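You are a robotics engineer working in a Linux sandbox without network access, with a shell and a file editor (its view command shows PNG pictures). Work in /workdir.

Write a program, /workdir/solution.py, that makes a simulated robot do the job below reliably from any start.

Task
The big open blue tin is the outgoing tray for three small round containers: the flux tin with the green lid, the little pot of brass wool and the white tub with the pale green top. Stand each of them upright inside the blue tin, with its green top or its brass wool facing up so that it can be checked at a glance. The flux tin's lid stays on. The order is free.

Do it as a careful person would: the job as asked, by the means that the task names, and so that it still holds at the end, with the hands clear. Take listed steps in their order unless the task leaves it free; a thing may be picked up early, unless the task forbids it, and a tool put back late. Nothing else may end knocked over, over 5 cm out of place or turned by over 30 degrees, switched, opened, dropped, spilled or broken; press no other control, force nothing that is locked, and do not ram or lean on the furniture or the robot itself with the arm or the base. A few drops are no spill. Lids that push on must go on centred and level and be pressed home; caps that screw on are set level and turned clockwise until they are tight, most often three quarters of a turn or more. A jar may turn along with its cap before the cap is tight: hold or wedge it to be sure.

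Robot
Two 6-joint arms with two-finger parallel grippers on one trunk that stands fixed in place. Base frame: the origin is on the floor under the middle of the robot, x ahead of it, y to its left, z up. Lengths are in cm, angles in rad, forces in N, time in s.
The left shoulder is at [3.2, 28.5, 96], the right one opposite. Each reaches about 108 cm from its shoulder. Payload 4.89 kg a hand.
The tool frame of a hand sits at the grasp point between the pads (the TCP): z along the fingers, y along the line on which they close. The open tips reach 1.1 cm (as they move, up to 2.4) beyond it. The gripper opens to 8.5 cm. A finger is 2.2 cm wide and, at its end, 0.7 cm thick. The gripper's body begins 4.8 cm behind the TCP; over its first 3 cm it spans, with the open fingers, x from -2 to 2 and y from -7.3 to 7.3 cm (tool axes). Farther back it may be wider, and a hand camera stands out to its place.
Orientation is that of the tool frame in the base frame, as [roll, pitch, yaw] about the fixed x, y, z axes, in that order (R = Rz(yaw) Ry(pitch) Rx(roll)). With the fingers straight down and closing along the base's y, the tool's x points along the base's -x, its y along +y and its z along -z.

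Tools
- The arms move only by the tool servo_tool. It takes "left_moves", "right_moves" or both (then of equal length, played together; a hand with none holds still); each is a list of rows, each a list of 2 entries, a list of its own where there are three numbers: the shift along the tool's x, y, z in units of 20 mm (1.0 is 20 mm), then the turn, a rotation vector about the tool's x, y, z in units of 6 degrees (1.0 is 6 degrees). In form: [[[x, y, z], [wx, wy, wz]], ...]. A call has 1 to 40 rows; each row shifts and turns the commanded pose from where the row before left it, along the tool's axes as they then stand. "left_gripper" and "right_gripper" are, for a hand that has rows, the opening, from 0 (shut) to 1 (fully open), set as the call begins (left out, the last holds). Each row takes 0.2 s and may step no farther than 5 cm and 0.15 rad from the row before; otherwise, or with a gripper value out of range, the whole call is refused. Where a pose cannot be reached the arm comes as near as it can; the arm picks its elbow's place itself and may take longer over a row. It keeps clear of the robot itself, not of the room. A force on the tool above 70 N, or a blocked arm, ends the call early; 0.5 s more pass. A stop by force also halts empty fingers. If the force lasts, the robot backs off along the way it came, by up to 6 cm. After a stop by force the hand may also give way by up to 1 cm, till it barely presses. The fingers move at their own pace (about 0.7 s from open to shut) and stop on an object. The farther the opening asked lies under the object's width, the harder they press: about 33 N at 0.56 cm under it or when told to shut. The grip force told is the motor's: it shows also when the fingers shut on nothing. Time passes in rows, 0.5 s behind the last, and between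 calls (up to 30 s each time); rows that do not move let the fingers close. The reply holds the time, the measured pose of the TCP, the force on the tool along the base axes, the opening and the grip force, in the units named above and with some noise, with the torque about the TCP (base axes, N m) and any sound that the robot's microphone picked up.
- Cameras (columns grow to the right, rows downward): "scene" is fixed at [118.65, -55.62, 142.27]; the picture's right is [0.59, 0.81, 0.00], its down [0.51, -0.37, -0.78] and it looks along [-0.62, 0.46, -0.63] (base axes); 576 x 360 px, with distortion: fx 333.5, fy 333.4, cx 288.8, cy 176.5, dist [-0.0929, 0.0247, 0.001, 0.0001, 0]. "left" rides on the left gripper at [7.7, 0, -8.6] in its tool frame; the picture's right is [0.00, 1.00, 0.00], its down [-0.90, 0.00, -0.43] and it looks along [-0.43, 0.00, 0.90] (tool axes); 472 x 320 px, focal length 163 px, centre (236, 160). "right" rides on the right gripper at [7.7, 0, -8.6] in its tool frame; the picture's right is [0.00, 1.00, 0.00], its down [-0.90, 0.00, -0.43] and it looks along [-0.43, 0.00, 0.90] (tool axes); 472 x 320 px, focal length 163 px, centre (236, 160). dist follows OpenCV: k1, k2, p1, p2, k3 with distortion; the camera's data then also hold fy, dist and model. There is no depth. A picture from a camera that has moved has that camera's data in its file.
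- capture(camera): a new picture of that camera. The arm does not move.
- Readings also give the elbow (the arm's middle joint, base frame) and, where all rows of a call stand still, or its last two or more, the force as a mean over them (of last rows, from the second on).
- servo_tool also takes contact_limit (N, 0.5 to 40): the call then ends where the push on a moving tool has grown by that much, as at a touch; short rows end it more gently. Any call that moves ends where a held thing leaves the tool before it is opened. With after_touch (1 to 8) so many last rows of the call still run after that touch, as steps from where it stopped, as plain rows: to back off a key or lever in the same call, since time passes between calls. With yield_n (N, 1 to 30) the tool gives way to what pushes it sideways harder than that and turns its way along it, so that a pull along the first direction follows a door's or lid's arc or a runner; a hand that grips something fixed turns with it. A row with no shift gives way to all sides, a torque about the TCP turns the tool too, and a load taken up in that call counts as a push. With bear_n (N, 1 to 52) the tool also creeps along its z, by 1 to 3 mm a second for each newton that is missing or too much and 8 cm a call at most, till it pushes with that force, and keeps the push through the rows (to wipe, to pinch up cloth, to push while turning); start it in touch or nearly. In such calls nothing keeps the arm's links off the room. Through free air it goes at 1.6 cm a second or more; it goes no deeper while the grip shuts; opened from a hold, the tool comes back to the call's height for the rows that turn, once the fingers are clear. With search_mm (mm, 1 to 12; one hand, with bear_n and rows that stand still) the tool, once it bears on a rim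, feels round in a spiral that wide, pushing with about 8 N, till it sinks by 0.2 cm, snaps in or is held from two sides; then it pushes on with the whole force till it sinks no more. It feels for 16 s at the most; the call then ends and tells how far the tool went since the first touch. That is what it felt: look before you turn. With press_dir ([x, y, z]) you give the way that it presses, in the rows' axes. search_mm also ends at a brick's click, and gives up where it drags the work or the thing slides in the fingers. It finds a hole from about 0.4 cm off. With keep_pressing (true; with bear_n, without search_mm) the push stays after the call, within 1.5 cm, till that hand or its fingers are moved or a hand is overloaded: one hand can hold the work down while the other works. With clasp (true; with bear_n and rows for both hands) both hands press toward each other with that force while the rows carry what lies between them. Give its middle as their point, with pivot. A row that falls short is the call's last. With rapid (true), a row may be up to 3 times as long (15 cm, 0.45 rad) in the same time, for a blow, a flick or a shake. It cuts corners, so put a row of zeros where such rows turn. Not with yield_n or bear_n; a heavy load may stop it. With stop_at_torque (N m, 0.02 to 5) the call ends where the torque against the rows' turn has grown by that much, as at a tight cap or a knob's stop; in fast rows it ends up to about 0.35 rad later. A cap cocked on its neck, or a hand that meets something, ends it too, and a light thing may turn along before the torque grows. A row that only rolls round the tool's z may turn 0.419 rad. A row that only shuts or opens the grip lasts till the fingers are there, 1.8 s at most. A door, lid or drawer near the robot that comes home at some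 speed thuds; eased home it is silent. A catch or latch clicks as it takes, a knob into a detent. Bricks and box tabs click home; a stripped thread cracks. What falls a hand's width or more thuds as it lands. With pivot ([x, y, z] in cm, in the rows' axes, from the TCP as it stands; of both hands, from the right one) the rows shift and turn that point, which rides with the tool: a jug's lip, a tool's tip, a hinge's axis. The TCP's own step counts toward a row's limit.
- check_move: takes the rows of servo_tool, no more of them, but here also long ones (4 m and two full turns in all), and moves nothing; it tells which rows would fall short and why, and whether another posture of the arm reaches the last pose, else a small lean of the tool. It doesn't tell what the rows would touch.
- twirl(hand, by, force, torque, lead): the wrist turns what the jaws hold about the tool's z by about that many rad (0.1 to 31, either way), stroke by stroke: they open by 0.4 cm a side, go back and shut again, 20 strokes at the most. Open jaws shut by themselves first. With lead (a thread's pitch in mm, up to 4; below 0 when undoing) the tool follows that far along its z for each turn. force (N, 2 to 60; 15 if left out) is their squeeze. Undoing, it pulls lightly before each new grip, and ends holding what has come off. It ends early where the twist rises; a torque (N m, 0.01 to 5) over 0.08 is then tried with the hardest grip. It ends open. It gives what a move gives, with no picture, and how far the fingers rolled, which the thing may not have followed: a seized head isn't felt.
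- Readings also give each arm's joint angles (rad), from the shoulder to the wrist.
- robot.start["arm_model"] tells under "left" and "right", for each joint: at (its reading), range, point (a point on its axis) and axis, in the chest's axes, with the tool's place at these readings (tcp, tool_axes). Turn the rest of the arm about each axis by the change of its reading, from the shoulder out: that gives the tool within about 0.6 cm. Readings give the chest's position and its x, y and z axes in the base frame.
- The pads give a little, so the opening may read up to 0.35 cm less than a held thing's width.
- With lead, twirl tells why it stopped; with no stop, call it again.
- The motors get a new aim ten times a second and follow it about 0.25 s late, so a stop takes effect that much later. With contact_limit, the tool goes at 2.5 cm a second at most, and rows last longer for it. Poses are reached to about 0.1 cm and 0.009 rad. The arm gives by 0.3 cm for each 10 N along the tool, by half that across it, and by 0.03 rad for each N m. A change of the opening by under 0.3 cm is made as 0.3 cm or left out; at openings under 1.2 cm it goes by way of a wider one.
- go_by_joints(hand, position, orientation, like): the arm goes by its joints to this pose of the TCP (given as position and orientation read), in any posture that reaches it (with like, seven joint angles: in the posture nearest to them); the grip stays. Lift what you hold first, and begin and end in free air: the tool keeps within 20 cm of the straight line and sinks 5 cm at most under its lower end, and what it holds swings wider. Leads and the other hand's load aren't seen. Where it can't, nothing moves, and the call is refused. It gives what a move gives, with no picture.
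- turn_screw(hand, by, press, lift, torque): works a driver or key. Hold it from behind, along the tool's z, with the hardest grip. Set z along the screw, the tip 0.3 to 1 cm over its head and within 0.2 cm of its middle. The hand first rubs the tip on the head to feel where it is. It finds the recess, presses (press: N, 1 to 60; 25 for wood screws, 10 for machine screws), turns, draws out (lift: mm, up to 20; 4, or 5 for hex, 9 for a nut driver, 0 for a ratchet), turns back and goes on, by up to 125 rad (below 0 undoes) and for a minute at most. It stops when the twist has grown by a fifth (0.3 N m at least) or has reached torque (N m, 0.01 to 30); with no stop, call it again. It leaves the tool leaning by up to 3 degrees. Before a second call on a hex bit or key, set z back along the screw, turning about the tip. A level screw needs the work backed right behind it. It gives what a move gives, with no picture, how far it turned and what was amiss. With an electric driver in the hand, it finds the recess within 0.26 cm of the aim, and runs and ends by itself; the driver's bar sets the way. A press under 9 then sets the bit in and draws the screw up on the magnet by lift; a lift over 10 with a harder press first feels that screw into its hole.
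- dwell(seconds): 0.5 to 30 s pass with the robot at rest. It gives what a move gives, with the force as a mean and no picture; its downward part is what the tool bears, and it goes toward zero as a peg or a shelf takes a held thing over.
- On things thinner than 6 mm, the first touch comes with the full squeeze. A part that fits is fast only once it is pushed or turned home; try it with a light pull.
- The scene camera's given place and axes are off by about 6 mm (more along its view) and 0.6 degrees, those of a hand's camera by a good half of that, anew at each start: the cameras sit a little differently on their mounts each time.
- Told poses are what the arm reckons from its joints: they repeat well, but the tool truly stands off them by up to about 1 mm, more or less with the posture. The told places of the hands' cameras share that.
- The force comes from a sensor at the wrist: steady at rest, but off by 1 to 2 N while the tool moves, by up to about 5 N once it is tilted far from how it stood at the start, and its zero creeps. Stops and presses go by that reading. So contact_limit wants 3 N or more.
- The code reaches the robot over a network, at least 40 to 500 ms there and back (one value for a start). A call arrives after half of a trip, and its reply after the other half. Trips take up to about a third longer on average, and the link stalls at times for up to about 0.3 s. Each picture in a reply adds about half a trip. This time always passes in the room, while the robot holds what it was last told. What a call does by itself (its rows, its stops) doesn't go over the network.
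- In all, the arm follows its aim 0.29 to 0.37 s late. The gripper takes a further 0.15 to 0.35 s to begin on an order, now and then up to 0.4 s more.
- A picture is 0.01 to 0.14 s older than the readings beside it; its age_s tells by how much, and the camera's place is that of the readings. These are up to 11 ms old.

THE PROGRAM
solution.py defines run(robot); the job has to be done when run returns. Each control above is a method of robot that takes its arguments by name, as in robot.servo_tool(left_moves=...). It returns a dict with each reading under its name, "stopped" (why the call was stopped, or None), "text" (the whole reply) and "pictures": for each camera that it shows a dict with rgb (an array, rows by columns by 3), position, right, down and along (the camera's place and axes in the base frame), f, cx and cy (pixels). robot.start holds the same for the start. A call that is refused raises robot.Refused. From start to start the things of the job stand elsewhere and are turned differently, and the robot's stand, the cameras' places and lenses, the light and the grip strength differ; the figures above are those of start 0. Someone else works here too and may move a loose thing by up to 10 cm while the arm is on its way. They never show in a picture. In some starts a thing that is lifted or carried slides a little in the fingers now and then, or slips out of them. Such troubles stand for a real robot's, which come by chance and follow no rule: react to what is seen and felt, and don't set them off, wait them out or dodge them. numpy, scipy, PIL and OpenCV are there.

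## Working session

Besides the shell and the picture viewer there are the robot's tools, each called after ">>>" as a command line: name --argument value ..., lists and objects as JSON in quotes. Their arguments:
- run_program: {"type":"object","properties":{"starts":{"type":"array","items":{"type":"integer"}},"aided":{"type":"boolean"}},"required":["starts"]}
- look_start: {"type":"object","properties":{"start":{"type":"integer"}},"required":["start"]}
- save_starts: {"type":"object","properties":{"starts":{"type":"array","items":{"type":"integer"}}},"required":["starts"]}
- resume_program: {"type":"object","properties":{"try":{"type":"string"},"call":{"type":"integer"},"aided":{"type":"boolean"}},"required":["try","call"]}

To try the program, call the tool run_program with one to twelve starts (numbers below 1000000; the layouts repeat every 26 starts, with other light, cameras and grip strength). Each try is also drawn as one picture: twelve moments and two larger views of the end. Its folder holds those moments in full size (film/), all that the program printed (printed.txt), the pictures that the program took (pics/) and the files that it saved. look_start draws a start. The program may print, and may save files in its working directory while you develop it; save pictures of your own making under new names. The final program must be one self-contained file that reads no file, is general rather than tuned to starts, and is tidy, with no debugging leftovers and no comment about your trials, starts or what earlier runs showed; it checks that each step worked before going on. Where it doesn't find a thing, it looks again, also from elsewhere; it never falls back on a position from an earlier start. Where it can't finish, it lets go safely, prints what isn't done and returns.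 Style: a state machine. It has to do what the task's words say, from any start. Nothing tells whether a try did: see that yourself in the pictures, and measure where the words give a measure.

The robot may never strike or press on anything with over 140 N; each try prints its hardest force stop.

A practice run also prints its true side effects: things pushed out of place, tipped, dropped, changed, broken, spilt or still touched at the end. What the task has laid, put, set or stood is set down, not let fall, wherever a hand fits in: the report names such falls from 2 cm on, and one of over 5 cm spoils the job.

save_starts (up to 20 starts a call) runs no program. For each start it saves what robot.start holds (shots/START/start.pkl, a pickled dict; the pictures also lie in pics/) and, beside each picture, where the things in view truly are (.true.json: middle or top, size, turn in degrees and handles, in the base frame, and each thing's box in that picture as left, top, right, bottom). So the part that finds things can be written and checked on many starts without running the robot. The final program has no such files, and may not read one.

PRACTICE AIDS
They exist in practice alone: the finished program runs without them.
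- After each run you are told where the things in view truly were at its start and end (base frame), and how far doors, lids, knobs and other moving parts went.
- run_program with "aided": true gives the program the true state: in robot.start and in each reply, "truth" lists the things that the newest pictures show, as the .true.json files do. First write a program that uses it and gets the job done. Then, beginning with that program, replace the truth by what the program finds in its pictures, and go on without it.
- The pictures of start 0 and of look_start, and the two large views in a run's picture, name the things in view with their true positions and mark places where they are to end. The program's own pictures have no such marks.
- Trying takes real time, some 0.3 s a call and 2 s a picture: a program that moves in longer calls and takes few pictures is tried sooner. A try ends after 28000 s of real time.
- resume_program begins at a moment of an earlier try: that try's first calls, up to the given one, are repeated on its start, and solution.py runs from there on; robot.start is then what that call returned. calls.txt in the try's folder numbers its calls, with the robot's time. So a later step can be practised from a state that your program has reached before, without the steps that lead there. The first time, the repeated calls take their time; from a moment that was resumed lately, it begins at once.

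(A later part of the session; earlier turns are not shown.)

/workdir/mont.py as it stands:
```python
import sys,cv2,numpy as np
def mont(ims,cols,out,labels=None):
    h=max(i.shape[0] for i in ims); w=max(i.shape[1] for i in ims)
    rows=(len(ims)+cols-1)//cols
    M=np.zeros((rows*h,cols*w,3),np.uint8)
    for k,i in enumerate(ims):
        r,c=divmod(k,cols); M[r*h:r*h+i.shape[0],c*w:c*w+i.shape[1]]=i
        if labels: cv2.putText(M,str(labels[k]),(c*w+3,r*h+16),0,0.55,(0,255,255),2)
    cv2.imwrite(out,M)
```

```bash
cd /workdir; wc -l dev/main.py; cat dev/main.py | sed -n 1,420p
```

```text
757 dev/main.py
"""Stand the white tub, the flux tin and the pot of brass wool upright in the blue tin.

Lengths are in cm, angles in rad and places in the robot's base frame.
The file has four parts: the things, seeing, moving and planning, and the state machine.
"""
import itertools
from collections import Counter, defaultdict
from enum import Enum, auto
from typing import NamedTuple

import cv2
import numpy as np
from scipy.spatial.transform import Rotation


# ---------------------------------------------------------------- the things

class Thing(NamedTuple):
    """An upright cylinder, and the score from which a close look at it is believed."""
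    name: str
    radius: float
    height: float
    sure: float


TRAY = Thing("blue tin", 9.8, 8.5, 0.24)
TUB = Thing("white tub", 4.0, 2.5, 0.45)
FLUX = Thing("flux tin", 2.9, 2.0, 0.42)
POT = Thing("pot of brass wool", 3.1, 2.4, 0.28)
CONTAINERS = (TUB, FLUX, POT)
LOOKALIKE = {TUB: FLUX, FLUX: TUB}

BENCH = 76.0
RIM = BENCH + TRAY.height
TRAY_FLOOR = BENCH + 0.4
TRAY_INSIDE = 9.55
WORK_CENTRE, WORK_RADIUS = np.array([70.0, -5.0]), 60.0
UP = np.array([0.0, 0.0, 1.0])


def direction(angle):
    return np.stack([np.cos(angle), np.sin(angle), np.zeros_like(angle)], -1)


def distance(a, b):
    """Distance as seen from above."""
    return np.linalg.norm(np.asarray(a)[..., :2] - np.asarray(b)[..., :2], axis=-1)


def lifted(xy, z):
    """The points at height z over xy."""
    return np.pad(np.asarray(xy)[..., :2], [(0, 0)] * (np.ndim(xy) - 1) + [(0, 1)]) + UP * np.asarray(z)[..., None]


def ramp(value, low, high):
    return np.clip((value - low) / (high - low), 0, 1)


# ---------------------------------------------------------------- seeing

class Sighting(NamedTuple):
    score: float
    xy: np.ndarray


class View:
    """A picture that can be read at points of the room."""

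    def __init__(self, picture):
        self.picture = picture
        self.position = np.array(picture["position"], float)
        self.axes = np.array([picture["right"], picture["down"], picture["along"]], float)
        self.logs = np.log(picture["rgb"].astype(np.float32) + 10)

    def project(self, points):
        x, y, depth = np.moveaxis((points - self.position) @ self.axes.T, -1, 0)
        x, y = (np.clip(v / np.maximum(depth, 1e-3), -2, 2) for v in (x, y))
        k1, k2, p1, p2, k3 = self.picture.get("dist", np.zeros(5))
        r2 = x * x + y * y
        gain = 1 + r2 * (k1 + r2 * (k2 + r2 * k3))
        x, y = x * gain + 2 * p1 * x * y + p2 * (r2 + 2 * x * x), y * gain + p1 * (r2 + 2 * y * y) + 2 * p2 * x * y
        f = self.picture["f"]
        return self.picture["cx"] + f * x - 0.5, self.picture["cy"] + self.picture.get("fy", f) * y - 0.5

    def tones(self, points):
        """Brightness, redness and blueness (logarithms) at a 2-D array of points; NaN outside the picture."""
        u, v = (c.astype(np.float32) for c in self.project(points))
        red, green, blue = cv2.split(cv2.remap(self.logs, u, v, cv2.INTER_LINEAR, borderValue=(np.nan,) * 3))
        return np.stack([green, red - green, blue - green], -1)

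    def pixel_size(self, point):
        return np.linalg.norm(point - self.position) / self.picture["f"]


def colour_match(thing, tones):
    """From 0 to 1, how well each point has the colour of a container's top or of the tray's wall."""
    light, red, blue = np.moveaxis(tones, -1, 0)
    green, warm = -(red + blue) / 2, red - blue
    if thing is TUB:
        match = ramp(green, 0.02, 0.10) * ramp(warm, -0.25, -0.08) * ramp(red, 0.08, 0.0) * ramp(light, 4.3, 4.8)
    elif thing is FLUX:
        match = ramp(green, 0.04, 0.14) * ramp(warm, 0.22, 0.05) * ramp(blue, 0.0, -0.1)
    elif thing is POT:
        match = (ramp(blue, -0.2, -0.45) * ramp(blue, -1.25, -1.0) * ramp(red, -0.02, 0.08)
                 * ramp(warm - 2.5 * red, -0.1, 0.1) * ramp(light, 5.3, 5.0))
    else:
        match = ramp(blue, 0.08, 0.25) * ramp(warm, -0.12, -0.3)
    return np.nan_to_num(match)


def ring_mean(image, inner, outer, cell, weight=np.ones_like):
    """The mean of a plan view over a ring round each cell, weighted by a function of the bearing."""
    size = int(outer / cell) + 1
    x, y = np.meshgrid(*[np.arange(-size, size + 1) * cell] * 2)
    radius = np.hypot(x, y)
    ring = ramp(radius, inner - cell / 2, inner + cell / 2) * ramp(radius, outer + cell / 2, outer - cell / 2)
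    kernel = ring / ring.sum() * weight(np.arctan2(y, x))
    return cv2.filter2D(image.astype(np.float32), -1, kernel, borderType=cv2.BORDER_CONSTANT)


def roundness(tones, radius, cell):
    """Up to 1, how much of a circle of about this radius round each cell runs along an edge."""
    smooth = cv2.GaussianBlur(tones * np.float32((1, 2, 2)), (5, 5), 0.8)
    dy, dx = (np.nan_to_num(d) for d in np.gradient(smooth, axis=(0, 1)))
    xx, yy, xy = (dx * dx).sum(-1), (dy * dy).sum(-1), (dx * dy).sum(-1)
    strength = xx + yy + 0.04 ** 2
    shares = [ring_mean((xx - yy) / strength, r - cell, r + cell, cell, lambda a: np.cos(2 * a))
              + ring_mean(2 * xy / strength, r - cell, r + cell, cell, lambda a: np.sin(2 * a))
              for r in radius * np.array([0.96, 0.99, 1.02])]
    return np.maximum(cv2.GaussianBlur(np.max(shares, 0), (0, 0), 0.7), 0)


def likeness(view, thing, plan, floor, cell, allow_glare):
    """For each place of a plan grid, how much the view looks as if the thing stood upright there."""
    top = floor + thing.height
    tones = view.tones(lifted(plan, top))
    if thing is TRAY:
        wall = colour_match(thing, view.tones(lifted(plan, top - 3.0)))
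        support = (ring_mean(wall, thing.radius - 0.5, thing.radius + 0.5, cell)
                   - ring_mean(colour_match(thing, tones), -1, thing.radius - 1, cell)
                   + roundness(view.tones(lifted(plan, TRAY_FLOOR)), TRAY_INSIDE, cell))
    else:
        blurred = cv2.GaussianBlur(tones, (0, 0), 0.15 / cell)
        matches = [colour_match(thing, blurred)]
        if allow_glare and thing in LOOKALIKE:
            darkest_channel = blurred[..., 0] + np.minimum(blurred[..., 1:].min(-1), 0)
            matches.append(np.fmax(matches[0], ramp(darkest_channel, 5.0, 5.3)))
        support = np.max([ring_mean(match, -1, thing.radius - 0.5, cell)
                          - 0.7 * ring_mean(match, thing.radius + 0.3, thing.radius + 1.5, cell)
                          for match in matches], 0)
    return roundness(tones, thing.radius, cell) * (0.15 + support)


def find(view, thing, near, within, floor=BENCH, allow_glare=False):
    """The best match for the thing round a place, other than where its lookalike matches better.

    With allow_glare a top that shines white counts too: that gives the place, but not which side is up.
    """
    cell = float(np.clip(view.pixel_size(lifted(near, floor + thing.height)), max(0.08, within / 100), 0.3))
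    count = int((within + thing.radius + 3) / cell)
    plan = near + np.stack(np.meshgrid(*[np.arange(-count, count + 1) * cell] * 2), -1)
    score = likeness(view, thing, plan, floor, cell, allow_glare) * (distance(plan, near) <= within)
    if thing in LOOKALIKE:
        rival = likeness(view, LOOKALIKE[thing], plan, floor, cell, allow_glare)
        score *= score > cv2.dilate(rival, np.ones((int(6 / cell),) * 2))
    best = np.unravel_index(score.argmax(), score.shape)
    return Sighting(float(score[best]), plan[best])


def pad_offset(view, xyz, axes, opening):
    """How far along the tool's y a hand camera shows the open pads from where they are; None if unclear."""
    shift, along = np.meshgrid(np.arange(-1.0, 1.0, 0.02), np.linspace(-1.2, 0.7, 20))
    offsets = []
    for side in (-1, 1):
        points = np.stack([np.full_like(shift, -1.1), side * (opening / 2 + shift), along], -1)
        light = np.median(view.tones(xyz + points @ axes.T)[..., 0], 0)
        darkening = -np.gradient(cv2.GaussianBlur(light[None], (0, 0), 2)[0])
        if darkening.max() < 0.04:
            return None
        offsets.append(side * shift[0, darkening.argmax()])
    return np.mean(offsets)


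# ---------------------------------------------------------------- moving and planning

FULL_OPENING = 8.5
TRAVEL_HEIGHT = RIM + 6.0
LOOK_HEIGHT = RIM + 10.0
HEADINGS = np.radians(np.arange(0, 360, 5.0))
LEANS = np.radians(np.arange(10, 51, 5.0))
BEST_LEAN = np.radians(25)
STILL = [[[0, 0, 0], [0, 0, 0]]] * 2


class Pose(NamedTuple):
    """One pose of the tool, or an array of them, with the pads side by side at one height.

    The heading is the bearing of the camera's side of the hand; the fingers lean that way from straight down.
    """
    xyz: np.ndarray
    heading: np.ndarray
    lean: np.ndarray

    def axes(self):
        heading, lean = np.broadcast_arrays(self.heading, self.lean)
        ahead = direction(heading)
        cos, sin = np.cos(lean)[..., None], np.sin(lean)[..., None]
        x, z = ahead * cos + UP * sin, ahead * sin - UP * cos
        return np.stack([x, np.cross(z, x), z], -1)

    def shifted(self, ahead=0.0, up=0.0):
        return self._replace(xyz=self.xyz + direction(self.heading) * np.asarray(ahead)[..., None] + UP * up)

    def at_height(self, z):
        return self._replace(xyz=lifted(self.xyz, z))

    def pick(self, index):
        return Pose(*(part[index] for part in self))


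class Arm:
    """One arm, with its gripper and its camera."""

    def __init__(self, robot, side):
        self.robot, self.side, self.reading = robot, side, robot.start
        self.pad_offsets = []
        model = robot.start["arm_model"][side]
        chest = np.array(robot.start["chest position"])
        point, axis, tcp = np.array(model["point"]) + chest, np.array(model["axis"]), np.array(model["tcp"]) + chest
        self.shoulder = lifted(point[0], point[1, 2])
        self.span = sum(np.linalg.norm(np.cross(point[b] - point[a], axis[1])) for a, b in ((1, 3), (3, 4)))
        self.side_link = (point[6] - point[0]) @ axis[1]
        self.wrist_link = abs((point[6] - point[5]) @ axis[5])
        self.hand_link = abs((tcp - point[5]) @ axis[6])
        self.roll_limit = model["range"][6][1]

    def read(self, name):
        return self.reading[f"{self.side}_{name}"]

    def frame(self):
        return np.array(self.read("position")), Rotation.from_euler("xyz", self.read("orientation")).as_matrix()

    def pose(self):
        xyz, axes = self.frame()
        return Pose(xyz, np.arctan2(axes[0, 1], -axes[1, 1]), np.arctan2(axes[2, 0], -axes[2, 2]))

    def posture(self, pose):
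        """The arm's length to spare at a pose, the wrist's roll to spare, and the heading within the wrist's range."""
        axes = pose.axes()
        wrist = pose.xyz - self.hand_link * axes[..., 2] - self.shoulder
        bearing = np.arctan2(wrist[..., 1], wrist[..., 0])
        bearing -= np.arcsin(np.clip(self.side_link / distance(wrist, (0, 0)), -1, 1))
        across = direction(bearing + np.pi / 2)
        link = np.cross(axes[..., 2], across)
        link /= np.linalg.norm(link, axis=-1, keepdims=True)
        slack = self.span - np.linalg.norm(wrist - self.side_link * across - self.wrist_link * link, axis=-1)
        roll = np.arccos(np.clip(-(link * axes[..., 0]).sum(-1), -1, 1))
        return slack, self.roll_limit - roll, bearing + (pose.heading - bearing) % (2 * np.pi)

    def reaches(self, pose, margin=0.5):
        slack, spare_roll, _ = self.posture(pose)
        return (slack > margin) & (slack < 0.62 * self.span) & (spare_roll > 0.06 * margin)

    def twist_to(self, pose):
        return abs(self.posture(pose)[2] - self.posture(self.pose())[2])

    def path(self, goal, step):
        """Poses along the straight way to the goal, drawn in where they would lie out of reach."""
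        start = self.pose()
        first, last = self.posture(start)[2], self.posture(goal)[2]
        count = 1 + int(max(np.linalg.norm(goal.xyz - start.xyz) / step,
                            np.hypot(last - first, goal.lean - start.lean) / 0.13))
        share = np.arange(1, count + 1) / count
        way = Pose(start.xyz + share[:, None] * (goal.xyz - start.xyz), first + share * (last - first),
                   start.lean + share * (goal.lean - start.lean))
        wanted = min(0.3, self.posture(start)[0], self.posture(goal)[0])
        for _ in range(4):
            inward = lifted(self.shoulder - way.xyz, 0.0) / distance(way.xyz, self.shoulder)[:, None]
            way.xyz[:-1] += (inward * np.maximum(wanted - self.posture(way)[0], 0)[:, None])[:-1]
        return way

    def servo(self, rows, **options):
        self.reading = self.robot.servo_tool(**{f"{self.side}_moves": rows}, **options)

    def move(self, goal, step=3.0, **options):
        """Go to the goal, by up to step in a row. Tells whether the tool got there unhindered."""
        way = self.path(goal, step)
        xyz, axes = self.frame()
        rows = []
        for next_xyz, next_axes in zip(way.xyz, way.axes()):
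            turn = Rotation.from_matrix(axes.T @ next_axes).as_rotvec(degrees=True)
            rows.append([(axes.T @ (next_xyz - xyz) / 2).tolist(), (turn / 6).tolist()])
            xyz, axes = next_xyz, next_axes
        for first in range(0, len(rows), 40):
            self.servo(rows[first:first + 40], **options)
            if self.reading["stopped"]:
                return False
        return np.linalg.norm(self.pose().xyz - goal.xyz) < 0.6

    def feel(self, goal, step=0.5):
        """Go slowly to the goal, and stop at a touch."""
        return self.move(goal, step, contact_limit=5)

    def rise(self):
        pose = self.pose()
        return pose.xyz[2] > TRAVEL_HEIGHT - 0.5 or self.move(pose.at_height(TRAVEL_HEIGHT), 1.5)

    def travel(self, goal):
        return self.rise() and self.move(goal)

    def park(self):
        return self.travel(Pose(np.array([45.0, np.copysign(32.0, self.shoulder[1]), RIM + 21.5]), np.pi, 0.0))

    def set_opening(self, opening):
        """Drive the fingers to an opening. Tells the width at which they came to rest."""
        self.servo(STILL, **{f"{self.side}_gripper": float(np.clip(opening / FULL_OPENING, 0, 1))})
        return self.read("width")

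    def look(self):
        """A view from the hand, with the camera's sideways error taken out by the sight of the open pads."""
        view = View(self.robot.capture(camera=self.side)["pictures"][self.side])
        xyz, axes = self.frame()
        if self.read("width") > FULL_OPENING - 0.15:
            offset = pad_offset(view, xyz, axes, self.read("width"))
            if offset is not None:
                self.pad_offsets.append(offset)
        view.position -= axes[:, 1] * np.median(self.pad_offsets or [0.0])
        return view


def tip_reach(opening):
    """How far the fingertips stand beyond the TCP; they swing forward as they close."""
    return np.sqrt(5.75 ** 2 - (3.7 - (FULL_OPENING - opening) / 2) ** 2) - 3.3


def hand_points(opening):
    """Points that fill the hand's outline, in the tool's axes."""
    def box(*spans):
        return list(itertools.product(*(np.linspace(a, b, int(np.ceil((b - a) / 1.5)) + 1) for a, b in spans)))

    pad, knuckle = opening / 2, 7.3 - (FULL_OPENING - opening) / 4
    finger = (box((-1.1, 1.1), (pad, pad + 0.8), (-1.0, tip_reach(opening)))
              + box((-1.4, 1.4), (pad, pad + 1.5), (-3.0, -1.5))
              + box((-1.5, 1.5), (knuckle - 1.0, knuckle), (-9.5, -3.8)))
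    body = box((-2.0, 2.0), (0.0, knuckle - 1.3), (-8.0, -4.8)) + box((-5.9, -3.5), (0.0, 2.2), (-13.0, -8.8))
    camera = box((6.3, 10.0), (0.0, 1.8), (-11.0, -8.0))
    wrist = [(4 * np.cos(a), 4 * np.sin(a), z) for a in np.linspace(0, np.pi, 7) for z in range(-20, -7, 2)]
    half = np.array(finger + body + camera + wrist)
    return np.vstack([half, half * (1, -1, 1)])


def hand_gap(pose, opening, places, in_tray):
    """The room between the hand and the things at the given places; negative where they would meet."""
    points = pose.xyz[..., None, :] + hand_points(opening) @ np.swapaxes(pose.axes(), -1, -2)
    gaps = []
    for thing, xy in places.items():
        aside = distance(points, xy) - thing.radius
        if thing is TRAY and in_tray:
            aside = TRAY_INSIDE - distance(points, xy)
        above = points[..., 2] - (RIM if thing is TRAY else TRAY_FLOOR + thing.height)
        gap = np.hypot(np.maximum(aside, 0), np.maximum(above, 0)) + np.minimum(np.maximum(aside, above), 0)
        gaps.append(gap.min(-1))
    return np.min(gaps, 0)


def loose_opening(thing):
    return min(2 * thing.radius + 0.9, FULL_OPENING)


def holding_pose(thing, xy, heading, lean, floor):
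    """The pose that holds a container standing at xy, with the fingertips just off the floor."""
    heading, lean = np.broadcast_arrays(heading, lean)
    height = 0.3 + tip_reach(2 * thing.radius - 0.3) * np.cos(lean) + 1.1 * np.sin(lean)
    back = (height - thing.height + 0.7) * np.tan(lean)
    return Pose(lifted(xy, floor + height), heading, lean).shifted(ahead=-back)


def viewpoints(arm, xy, lean, height):
    """Poses from which the camera sees xy ahead of the fingers: the handiest first, then from other sides."""
    poses = Pose(lifted(xy, height), HEADINGS, np.full_like(HEADINGS, lean))
    poses = poses.shifted(ahead=-14 - 25 * (lean - BEST_LEAN))
    cost = distance(poses.xyz, arm.pose().xyz) + 4 * arm.twist_to(poses)
    left = arm.reaches(poses, 1.0)
    while left.any():
        index = np.argmin(np.where(left, cost, np.inf))
        left &= np.cos(HEADINGS - HEADINGS[index]) < 0
        yield poses.pick(index)


class Grasp(NamedTuple):
    """How to take a container: the hand comes down a slide behind it, and then goes level around it."""
    arm: Arm
    heading: float
    lean: float
    slide: float
    opening: float
    floor: float


def plan_grasp(arm, thing, places, in_tray, barred):
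    """The roomiest grasp within the arm's reach that is not near a barred heading; None if there is none."""
    floor, opening = (TRAY_FLOOR, loose_opening(thing)) if in_tray else (BENCH, FULL_OPENING)
    others = {other: xy for other, xy in places.items() if other is not thing}
    heading, lean = (grid.ravel() for grid in np.meshgrid(HEADINGS, LEANS))
    hold = holding_pose(thing, places[thing], heading, lean, floor)
    hold_gap = hand_gap(hold, opening, others, in_tray)
    usable = arm.reaches(hold) & arm.reaches(hold.at_height(TRAVEL_HEIGHT), 0.3)
    for bad in barred:
        usable &= np.cos(heading - bad) < np.cos(np.radians(25))
    merit = -3 * abs(lean - BEST_LEAN) + 0.2 * np.minimum(arm.posture(hold)[0], 2) - 0.15 * arm.twist_to(hold)
    for slide, least_gap in ((4.0, 0.7), (0.0, 0.2)):
        ready = hold.shifted(ahead=-slide)
        gap = np.minimum(hold_gap, hand_gap(ready, opening, others, in_tray))
        able = usable & arm.reaches(ready) & arm.reaches(ready.at_height(TRAVEL_HEIGHT), 0.3) & (gap > least_gap)
        if able.any():
            index = np.argmax(np.where(able, np.minimum(gap, 2.5) + merit, -np.inf))
            return Grasp(arm, heading[index], lean[index], slide, opening, floor)
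    return None
```

```bash
cd /workdir; cat dev/main.py | sed -n 421,900p
```

```text
def room_left(spots, thing, contents, to_come):
    """For each spot of the thing, the widest gap that the containers still to come could keep in the tray."""
    rings, rooms = [], []
    for other, arm in to_come.items():
        ring = contents[TRAY] + direction(HEADINGS[::2])[:, :2] * (TRAY_INSIDE - other.radius - 1.4)
        above = holding_pose(other, ring, HEADINGS[::2], BEST_LEAN, TRAY_FLOOR).at_height(TRAVEL_HEIGHT)
        room = np.where(arm.reaches(above, 2.0), distance(spots[:, None], ring) - thing.radius - other.radius, -2.0)
        for third in contents.keys() - {TRAY}:
            room = np.minimum(room, distance(ring, contents[third]) - third.radius - other.radius)
        rings.append(ring)
        rooms.append(room)
    if len(rooms) < 2:
        return rooms[0].max(1) if rooms else np.inf
    between = distance(rings[0][:, None], rings[1]) - sum(other.radius for other in to_come)
    return np.minimum(np.minimum(rooms[0][:, :, None], rooms[1][:, None]), between).max((1, 2))


def plan_seat(arm, thing, lean, contents, to_come, barred):
    """The pose that sets the held thing in the tray with room for the hand and for the rest; None if there is none.

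    contents gives the places of the tray and of what is in it; to_come gives the arm for each other container.
    """
    bearing, wall_gap, skew = (grid.ravel() for grid in np.meshgrid(
        HEADINGS, np.arange(0.8, 3.1, 0.3), np.radians([-15, 0, 15])))
    spots = contents[TRAY] + direction(bearing)[:, :2] * (TRAY_INSIDE - thing.radius - wall_gap)[:, None]
    seat = holding_pose(thing, spots, bearing + skew, lean, TRAY_FLOOR)
    gap = np.minimum(wall_gap, hand_gap(seat, loose_opening(thing), contents, True))
    for other in contents.keys() - {TRAY}:
        gap = np.minimum(gap, distance(spots, contents[other]) - thing.radius - other.radius)
    able = arm.reaches(seat, 1.0) & arm.reaches(seat.at_height(TRAVEL_HEIGHT), 1.0) & (gap > 0.3)
    for bad in barred:
        able &= distance(seat.xyz, bad) > 1.5
    merit = (np.minimum(np.minimum(gap, room_left(spots, thing, contents, to_come)), 1.6)
             + 0.2 * np.minimum(gap, 2.0) - 0.03 * arm.twist_to(seat) - 0.1 * abs(skew))
    return seat.pick(np.argmax(np.where(able, merit, -np.inf))) if able.any() else None


# ---------------------------------------------------------------- the state machine

MOST_TRIES = 30
SQUEEZE = 1.0
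MOVED = 1.0


class State(Enum):
    SURVEY = auto()
    INSPECT = auto()
    CHOOSE = auto()
    SEARCH = auto()
    HOVER = auto()
    DESCEND = auto()
    GRIP = auto()
    LIFT = auto()
    CARRY = auto()
    LOWER = auto()
    RELEASE = auto()
    RECOVER = auto()
    PUT_BACK = auto()
    FINISH = auto()
    END = auto()


class Job:
    """Each state is the method of its name: it does one step, checks it, and returns the next state."""

    def __init__(self, robot):
        self.robot = robot
        self.arms = [Arm(robot, "left"), Arm(robot, "right")]
        self.arm = self.arms[1]
        self.places = {}
        self.stood = set()
        self.thing = self.grasp = self.seat = None
        self.holding = False
        self.tries = Counter()
        self.barred_headings, self.barred_seats = defaultdict(list), []

    def run(self):
        state = State.SURVEY
        while state is not State.END:
            try:
                state = getattr(self, state.name.lower())()
            except self.robot.Refused as refusal:
                print(f"The robot refused a call: {refusal}")
                state = {State.PUT_BACK: State.END, State.FINISH: State.END}.get(
                    state, State.PUT_BACK if self.holding else State.FINISH)
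        for thing in CONTAINERS:
            print(f"{'Done' if thing in self.stood else 'NOT done'}: stand the {thing.name} in the {TRAY.name}.")

    # What is known of the things

    def in_tray(self, xy):
        return TRAY in self.places and distance(xy, self.places[TRAY]) < TRAY_INSIDE

    def floor_at(self, xy):
        return TRAY_FLOOR if self.in_tray(xy) else BENCH

    def locate(self, view, thing, near, within=12.0, allow_glare=True):
        """Seek the thing in a close view and note its place. Tells whether it was seen."""
        seen = find(view, thing, near, within, BENCH if thing is TRAY else self.floor_at(near), allow_glare)
        if seen.score < thing.sure:
            return False
        if distance(seen.xy, self.places.get(thing, np.inf * seen.xy)) > 2 * MOVED:
            self.barred_headings[thing].clear()
        self.places[thing] = seen.xy
        return True

    def guess(self, views, thing):
        """Where distant views suggest that the thing is: a list of one place or none."""
        seen = max((find(view, thing, WORK_CENTRE, WORK_RADIUS) for view in views), key=lambda s: s.score)
        return [seen.xy] if seen.score > 0.7 * thing.sure else []

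    def scene(self):
        return View(self.robot.capture(camera="scene")["pictures"]["scene"])

    # The arms

    def arms_by_distance(self, xy):
        return sorted(self.arms, key=lambda arm: distance(arm.shoulder, xy))

    def use(self, arm):
        """Change to this arm, once the other is out of the way."""
        if arm is not self.arm:
            self.arm.park()
            self.arm = arm

    def views_of(self, xy, most):
        """Close views of a place from several sides, taken with an empty hand."""
        for arm in sorted(self.arms, key=lambda arm: distance(arm.shoulder, xy) - 20 * (arm is self.arm)):
            for pose in viewpoints(arm, xy, BEST_LEAN, LOOK_HEIGHT):
                self.use(arm)
                if arm.travel(pose):
                    yield arm.look()
                    most -= 1
                if most == 0:
                    return

    def hold_pose(self):
        return holding_pose(self.thing, self.places[self.thing], self.grasp.heading, self.grasp.lean, self.grasp.floor)

    def grip_is_right(self):
        return abs(self.arm.read("width") - (2 * self.thing.radius - 0.1)) < 0.45

    def give_up_grasp(self):
        self.barred_headings[self.thing].append(self.grasp.heading)
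        self.arm.rise()
        return State.CHOOSE

    # The states

    def survey(self):
        """Clear the view, and get a first idea of where everything is."""
        views = [View(picture) for picture in self.robot.start["pictures"].values()]
        for arm in self.arms:
            arm.park()
            views.append(arm.look())
        views.append(self.scene())
        for thing in (TRAY, *CONTAINERS):
            for xy in self.guess(views, thing):
                self.places[thing] = xy
        return State.INSPECT

    def inspect(self):
        """Look into the tray: find it exactly, and check that what was stood in it is there, top up."""
        unchecked, tray_seen = set(self.stood), False
        for view in self.views_of(self.places[TRAY], 3) if TRAY in self.places else []:
            if self.locate(view, TRAY, self.places[TRAY]):
                tray_seen = True
                unchecked = {thing for thing in unchecked
                             if not self.locate(view, thing, self.places[TRAY], TRAY_INSIDE - thing.radius + 0.7, False)}
                if not unchecked:
                    break
        if not tray_seen:
            self.thing = TRAY
            return State.SEARCH
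        self.stood -= unchecked
        return State.CHOOSE

    def choose(self):
        """Take up the first waiting container that an arm can grasp."""
        waiting = [thing for thing in CONTAINERS if thing not in self.stood and self.tries[thing] < MOST_TRIES]
        if not waiting:
            return State.FINISH
        for self.thing in waiting:
            if self.thing not in self.places:
                return State.SEARCH
            xy = self.places[self.thing]
            for arm in self.arms_by_distance(xy):
                self.grasp = plan_grasp(arm, self.thing, self.places, self.in_tray(xy),
                                        self.barred_headings[self.thing])
                if self.grasp:
                    self.tries[self.thing] += 1
                    return State.HOVER
        self.barred_headings[self.thing].clear()
        self.tries[self.thing] += MOST_TRIES // 4
        return State.SEARCH

    def search_spots(self):
        """Where to look: round the last known place, in the tray, where the scene camera hints, then everywhere."""
        yield from [self.places[thing] for thing in dict.fromkeys((self.thing, TRAY)) if thing in self.places]
        self.arm.park()
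        yield from self.guess([self.scene()], self.thing)
        for y, x in itertools.product((-25, 0, 25), (95, 70, 45)):
            yield np.array([x, y], float)

    def search(self):
        """Look for a thing that is not where it was expected."""
        self.tries[self.thing] += 1
        for xy in self.search_spots():
            if any(self.locate(view, self.thing, xy, 20.0, False) for view in self.views_of(xy, 2)):
                break
        else:
            print(f"The {self.thing.name} is nowhere to be seen standing upright.")
            self.places.pop(self.thing, None)
            self.tries[self.thing] += MOST_TRIES // 2
        if self.thing is TRAY:
            return State.INSPECT if self.tries[TRAY] < MOST_TRIES else State.FINISH
        return State.CHOOSE

    def hover(self):
        """Go above the container, and check its place and those of its neighbours against the plan."""
        self.use(self.grasp.arm)
        if not self.arm.travel(self.hold_pose().shifted(ahead=-self.grasp.slide).at_height(TRAVEL_HEIGHT)):
            return self.give_up_grasp()
        self.arm.set_opening(self.grasp.opening)
        planned, view = dict(self.places), self.arm.look()
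        if not self.locate(view, self.thing, planned[self.thing]):
            self.give_up_grasp()
            return State.SEARCH
        for other in planned.keys() - {TRAY, self.thing}:
            if distance(planned[other], planned[self.thing]) < 20:
                self.locate(view, other, planned[other])
        changed = any(distance(xy, self.places[thing]) > MOVED for thing, xy in planned.items())
        return State.CHOOSE if changed else State.DESCEND

    def descend(self):
        """Come down beside the container in two stages, and correct the aim after each."""
        for up in (4.0, 0.0):
            free = self.arm.feel(self.hold_pose().shifted(ahead=-self.grasp.slide, up=up))
            planned = self.places[self.thing]
            seen = self.locate(self.arm.look(), self.thing, planned)
            if not free or not seen:
                return self.give_up_grasp()
            if distance(planned, self.places[self.thing]) > MOVED:
                self.arm.rise()
                return State.CHOOSE
        return State.GRIP

    def grip(self):
        """Put the fingers round the container and close them; check the width, and that it sits between the pads."""
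        hold, planned = self.hold_pose(), self.places[self.thing]
        if self.arm.feel(hold.shifted(ahead=-self.grasp.slide)) and self.arm.feel(hold):
            self.arm.set_opening(2 * self.thing.radius - SQUEEZE)
            seen = self.locate(self.arm.look(), self.thing, planned, 3.0)
            if self.grip_is_right() and seen and distance(planned, self.places[self.thing]) < MOVED:
                self.holding = True
                return State.LIFT
            self.arm.set_opening(self.grasp.opening)
        return self.give_up_grasp()

    def lift(self):
        return State.CARRY if self.arm.rise() and self.grip_is_right() else State.RECOVER

    def carry(self):
        """Look into the tray from beside it, pick a seat, and bring the container above that."""
        pose = next(viewpoints(self.arm, self.places[TRAY], self.grasp.lean, TRAVEL_HEIGHT + 1), None)
        if not (pose and self.arm.travel(pose) and self.grip_is_right()):
            return State.RECOVER
        expected, view = self.places[TRAY], self.arm.look()
        if not self.locate(view, TRAY, expected):
            return State.PUT_BACK
        others = [other for other in CONTAINERS if other is not self.thing and other in self.places]
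        inside = [other for other in others if distance(self.places[other], expected) < TRAY_INSIDE]
        for other in inside:
            self.places[other] = self.places[other] + self.places[TRAY] - expected
            self.locate(view, other, self.places[TRAY], TRAY_INSIDE - other.radius + 0.7)
        contents = {thing: self.places[thing] for thing in (TRAY, *inside)}
        to_come = {other: self.arms_by_distance(self.places[other])[0] for other in others if other not in inside}
        self.seat = plan_seat(self.arm, self.thing, self.grasp.lean, contents, to_come, self.barred_seats)
        if self.seat is None:
            self.stood -= set(inside)
            return State.PUT_BACK
        there = self.arm.move(self.seat.at_height(TRAVEL_HEIGHT))
        return State.LOWER if there and self.grip_is_right() else State.RECOVER

    def set_down(self, pose):
        """Lower the held container until it touches. Tells whether it then stands on the floor that the pose is for."""
        if self.arm.feel(pose.shifted(up=1.2)):
            self.arm.move(pose.shifted(up=-0.8), 0.1, contact_limit=4)
        touched = bool(self.arm.reading["stopped"])
        return touched and self.grip_is_right() and self.arm.pose().xyz[2] - pose.xyz[2] < 1.7

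    def lower(self):
        if self.set_down(self.seat):
            return State.RELEASE
        if self.grip_is_right() and len(self.barred_seats) < MOST_TRIES:
            self.barred_seats.append(self.seat.xyz)
            return State.LIFT
        return State.RECOVER

    def let_go(self):
        """Open the fingers just clear of the container, and draw the hand straight up."""
        self.arm.set_opening(loose_opening(self.thing))
        self.holding = False
        self.places[self.thing] = self.arm.pose().xyz[:2]
        self.arm.rise()
        self.arm.set_opening(FULL_OPENING)

    def release(self):
        self.let_go()
        self.stood.add(self.thing)
        return State.INSPECT

    def recover(self):
        """A move with the container went wrong: feel whether the fingers still have it."""
        probe = 2 * self.thing.radius - 2 * SQUEEZE
        if self.arm.set_opening(probe) > probe + 0.4:
            return State.PUT_BACK
        print(f"The {self.thing.name} slipped out of the fingers.")
        self.let_go()
        return State.SEARCH

    def put_back(self):
        """Set the container down where it was taken from."""
        pose = self.hold_pose()
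        self.arm.travel(pose.at_height(TRAVEL_HEIGHT))
        self.set_down(pose)
        self.let_go()
        self.barred_headings[self.thing].append(self.grasp.heading)
        return State.INSPECT

    def finish(self):
        self.arm.park()
        return State.END


def run(robot):
    Job(robot).run()
```

```bash
cd /workdir; cat dev/spy.py; cat dev/show.py; cat /tmp/t.py; ls runs | head -50; ls
```

```text
# ---- development only
import pickle as _pk
_run, _find = run, find
def run(robot):
    T=open('trace.txt','w'); log=[]; cur={'state':'', 'truth':{}}; short=[]
    KEY={'tub of degreasing paste':'tub','brass wool tip cleaner':'pot','flux tin':'flux','flux tin lid':'flux','spares tin':'tray'}
    NM={TUB:'tub',FLUX:'flux',POT:'pot',TRAY:'tray',None:'-'}
    def P(*a): print(*a,file=T,flush=True)
    def note(rep):
        for t in rep.get('truth',[]) or []:
            if t['name'] in KEY:
                half={'tub of degreasing paste':1.25,'brass wool tip cleaner':1.2,'flux tin':0.9,'flux tin lid':1.6,'spares tin':4.25}[t['name']]
                cur['truth'][KEY[t['name']]]=(np.array(t['centre'][:2]),t['centre'][2]-half,t['tilt'])
    note(robot.start)
    class R:
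        start=robot.start; Refused=robot.Refused
        def capture(s,camera):
            rep=robot.capture(camera=camera); note(rep)
            log.append(dict(cam=camera,tag=cur['state'],pic=rep['pictures'][camera],true=dict(cur['truth']),finds=[],frame=job.arm.frame(),width=job.arm.read('width')))
            P('   pic',len(log)-1,camera); return rep
        def servo_tool(s,**k):
            rep=robot.servo_tool(**k); side='left' if 'left_moves' in k else 'right'
            a=[x for x in job.arms if x.side==side][0]; a.reading=rep; p=a.pose()
            snd=[l for l in rep['text'].split('\n') if 'sound' in l or 'hear' in l]
            P(f"   {side} n={len(k[side+'_moves'])} t={rep['time']} {p.xyz.round(2)} h{np.degrees(p.heading):.0f} l{np.degrees(p.lean):.0f} slack {a.posture(p)[0]:.1f} F {rep[side+'_force']} w {rep[side+'_width']} gf {rep[side+'_gripper_force']}",(rep['stopped'] or '')[:110],*snd)
            return rep
        def __getattr__(s,n): return getattr(robot,n)
    def spyfind(view,thing,near,within,*a,**k):
        s=_find(view,thing,near,within,*a,**k); tr=cur['truth'].get(NM[thing])
        P(f"     find {NM[thing]} within {within:.0f} score {s.score:.2f} {'ok' if s.score>=thing.sure else 'NO'} {s.xy.round(2)}",'' if tr is None else f"err {(s.xy-tr[0]).round(2)} z {tr[1]:.1f} tilt {tr[2]}")
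        for l in log:
            if l['pic'] is view.picture: l['finds'].append((NM[thing],np.array(near),within,s.score,s.xy))
        return s
    globals()['find']=spyfind
    job=Job(R())
    import builtins
    globals()['print']=lambda *a,**k: None if str(a[0]).startswith('Done') and not k else builtins.print(*a,**k)
    def wrapstate(name):
        f=getattr(job,name)
        def g():
            cur['state']=f"{name} {NM[job.thing]}"; P(name.upper(),NM[job.thing])
            r=f(); short.append(name[:4])
            if name=='choose' and job.grasp: P('   grasp',NM[job.thing],job.grasp[0].side,np.degrees(job.grasp[1:3]).round(),job.grasp[3:])
            return r
        setattr(job,name,g)
    for s in State:
        if s is not State.END: wrapstate(s.name.lower())
    try: job.run()
    finally:
        _pk.dump(log,open('log.pkl','wb'))
        s=' '.join(short).replace('choo hove desc grip lift carr lowe rele insp','OK').replace('choo hove desc grip lift','G').replace('choo hove desc','d').replace('choo hove','h'); print(s); P(s)
import sys,pickle; sys.path[:0]=['/workdir']
from mont import *
ims=[];lab=[]
for a in sys.argv[2:]:
    r,idx=a.split(':'); L=pickle.load(open(f'/workdir/runs/{r}/log.pkl','rb'))
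    for i in idx.split(','):
        l=L[int(i)]; ims.append(np.ascontiguousarray(l['pic']['rgb'][...,::-1])); lab.append(f"{r[-4:]} #{i} {l['tag']} "+' '.join(f'{f[0][:2]}{f[3]:.2f}' for f in l['finds'][:2]))
mont(ims,min(len(ims),3),'/workdir/v/'+sys.argv[1]+'.png',lab)
import sys; sys.path[:0]=['/workdir/dev']
from data import *
exec(open('/workdir/dev/main.py').read())
class Rb: pass
r=Rb(); r.start=pickle.load(open('/workdir/shots/7/start.pkl','rb')); arms=[Arm(r,'left'),Arm(r,'right')]; a=arms[1]
print('tub R in layouts',sorted(round(float(distance(d['true']['tub'][0],a.shoulder))) for d in shots() if d['cam']=='scene')[-8:])
for lean in range(20,70,5):
    R=np.arange(85,125,.5); best=[]
    for top in (False,True):
        ok=[]
        for x in R:
            h=holding_pose(TUB,a.shoulder[:2]+(x,0),HEADINGS,np.radians(lean),BENCH)
            ok.append((a.reaches(h)&(a.reaches(h.at_height(TRAVEL_HEIGHT),.3) if top else True)).any())
        best.append(R[np.array(ok)].max())
    gaps=[]
    for th in CONTAINERS:
        c={TRAY:np.array([70.,-5])}; s=plan_seat(a,th,np.radians(lean),c,{},[])
        gaps.append(None if s is None else round(float(hand_gap(s,loose_opening(th),c,True)),1))
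    h=holding_pose(TUB,np.zeros(2),0.,np.radians(lean),0); low=(h.xyz+hand_points(8.5)@h.axes().T)
    print(lean,'reach',best,'seat gaps',gaps,'tcp',h.xyz.round(1),'lowest non-finger',low[hand_points(8.5)[:,2]<-3.5][:,2].min().round(1))
003_start0
004_start0
004_start11
005_start1
005_start15
005_start17
005_start2
005_start21
005_start22
005_start24
005_start4
005_start7
005_start9
006_start0
006_start21
006_start24
006_start7
007_start10
007_start12
007_start13
007_start14
007_start16
007_start18
007_start19
007_start20
007_start3
007_start5
007_start6
007_start8
008_start10
008_start26
008_start27
008_start28
008_start29
008_start30
008_start31
008_start32
008_start33
008_start34
008_start35
008_start36
dev
mont.py
pics
runs
shots
solution.py
start0
tab.py
v
```

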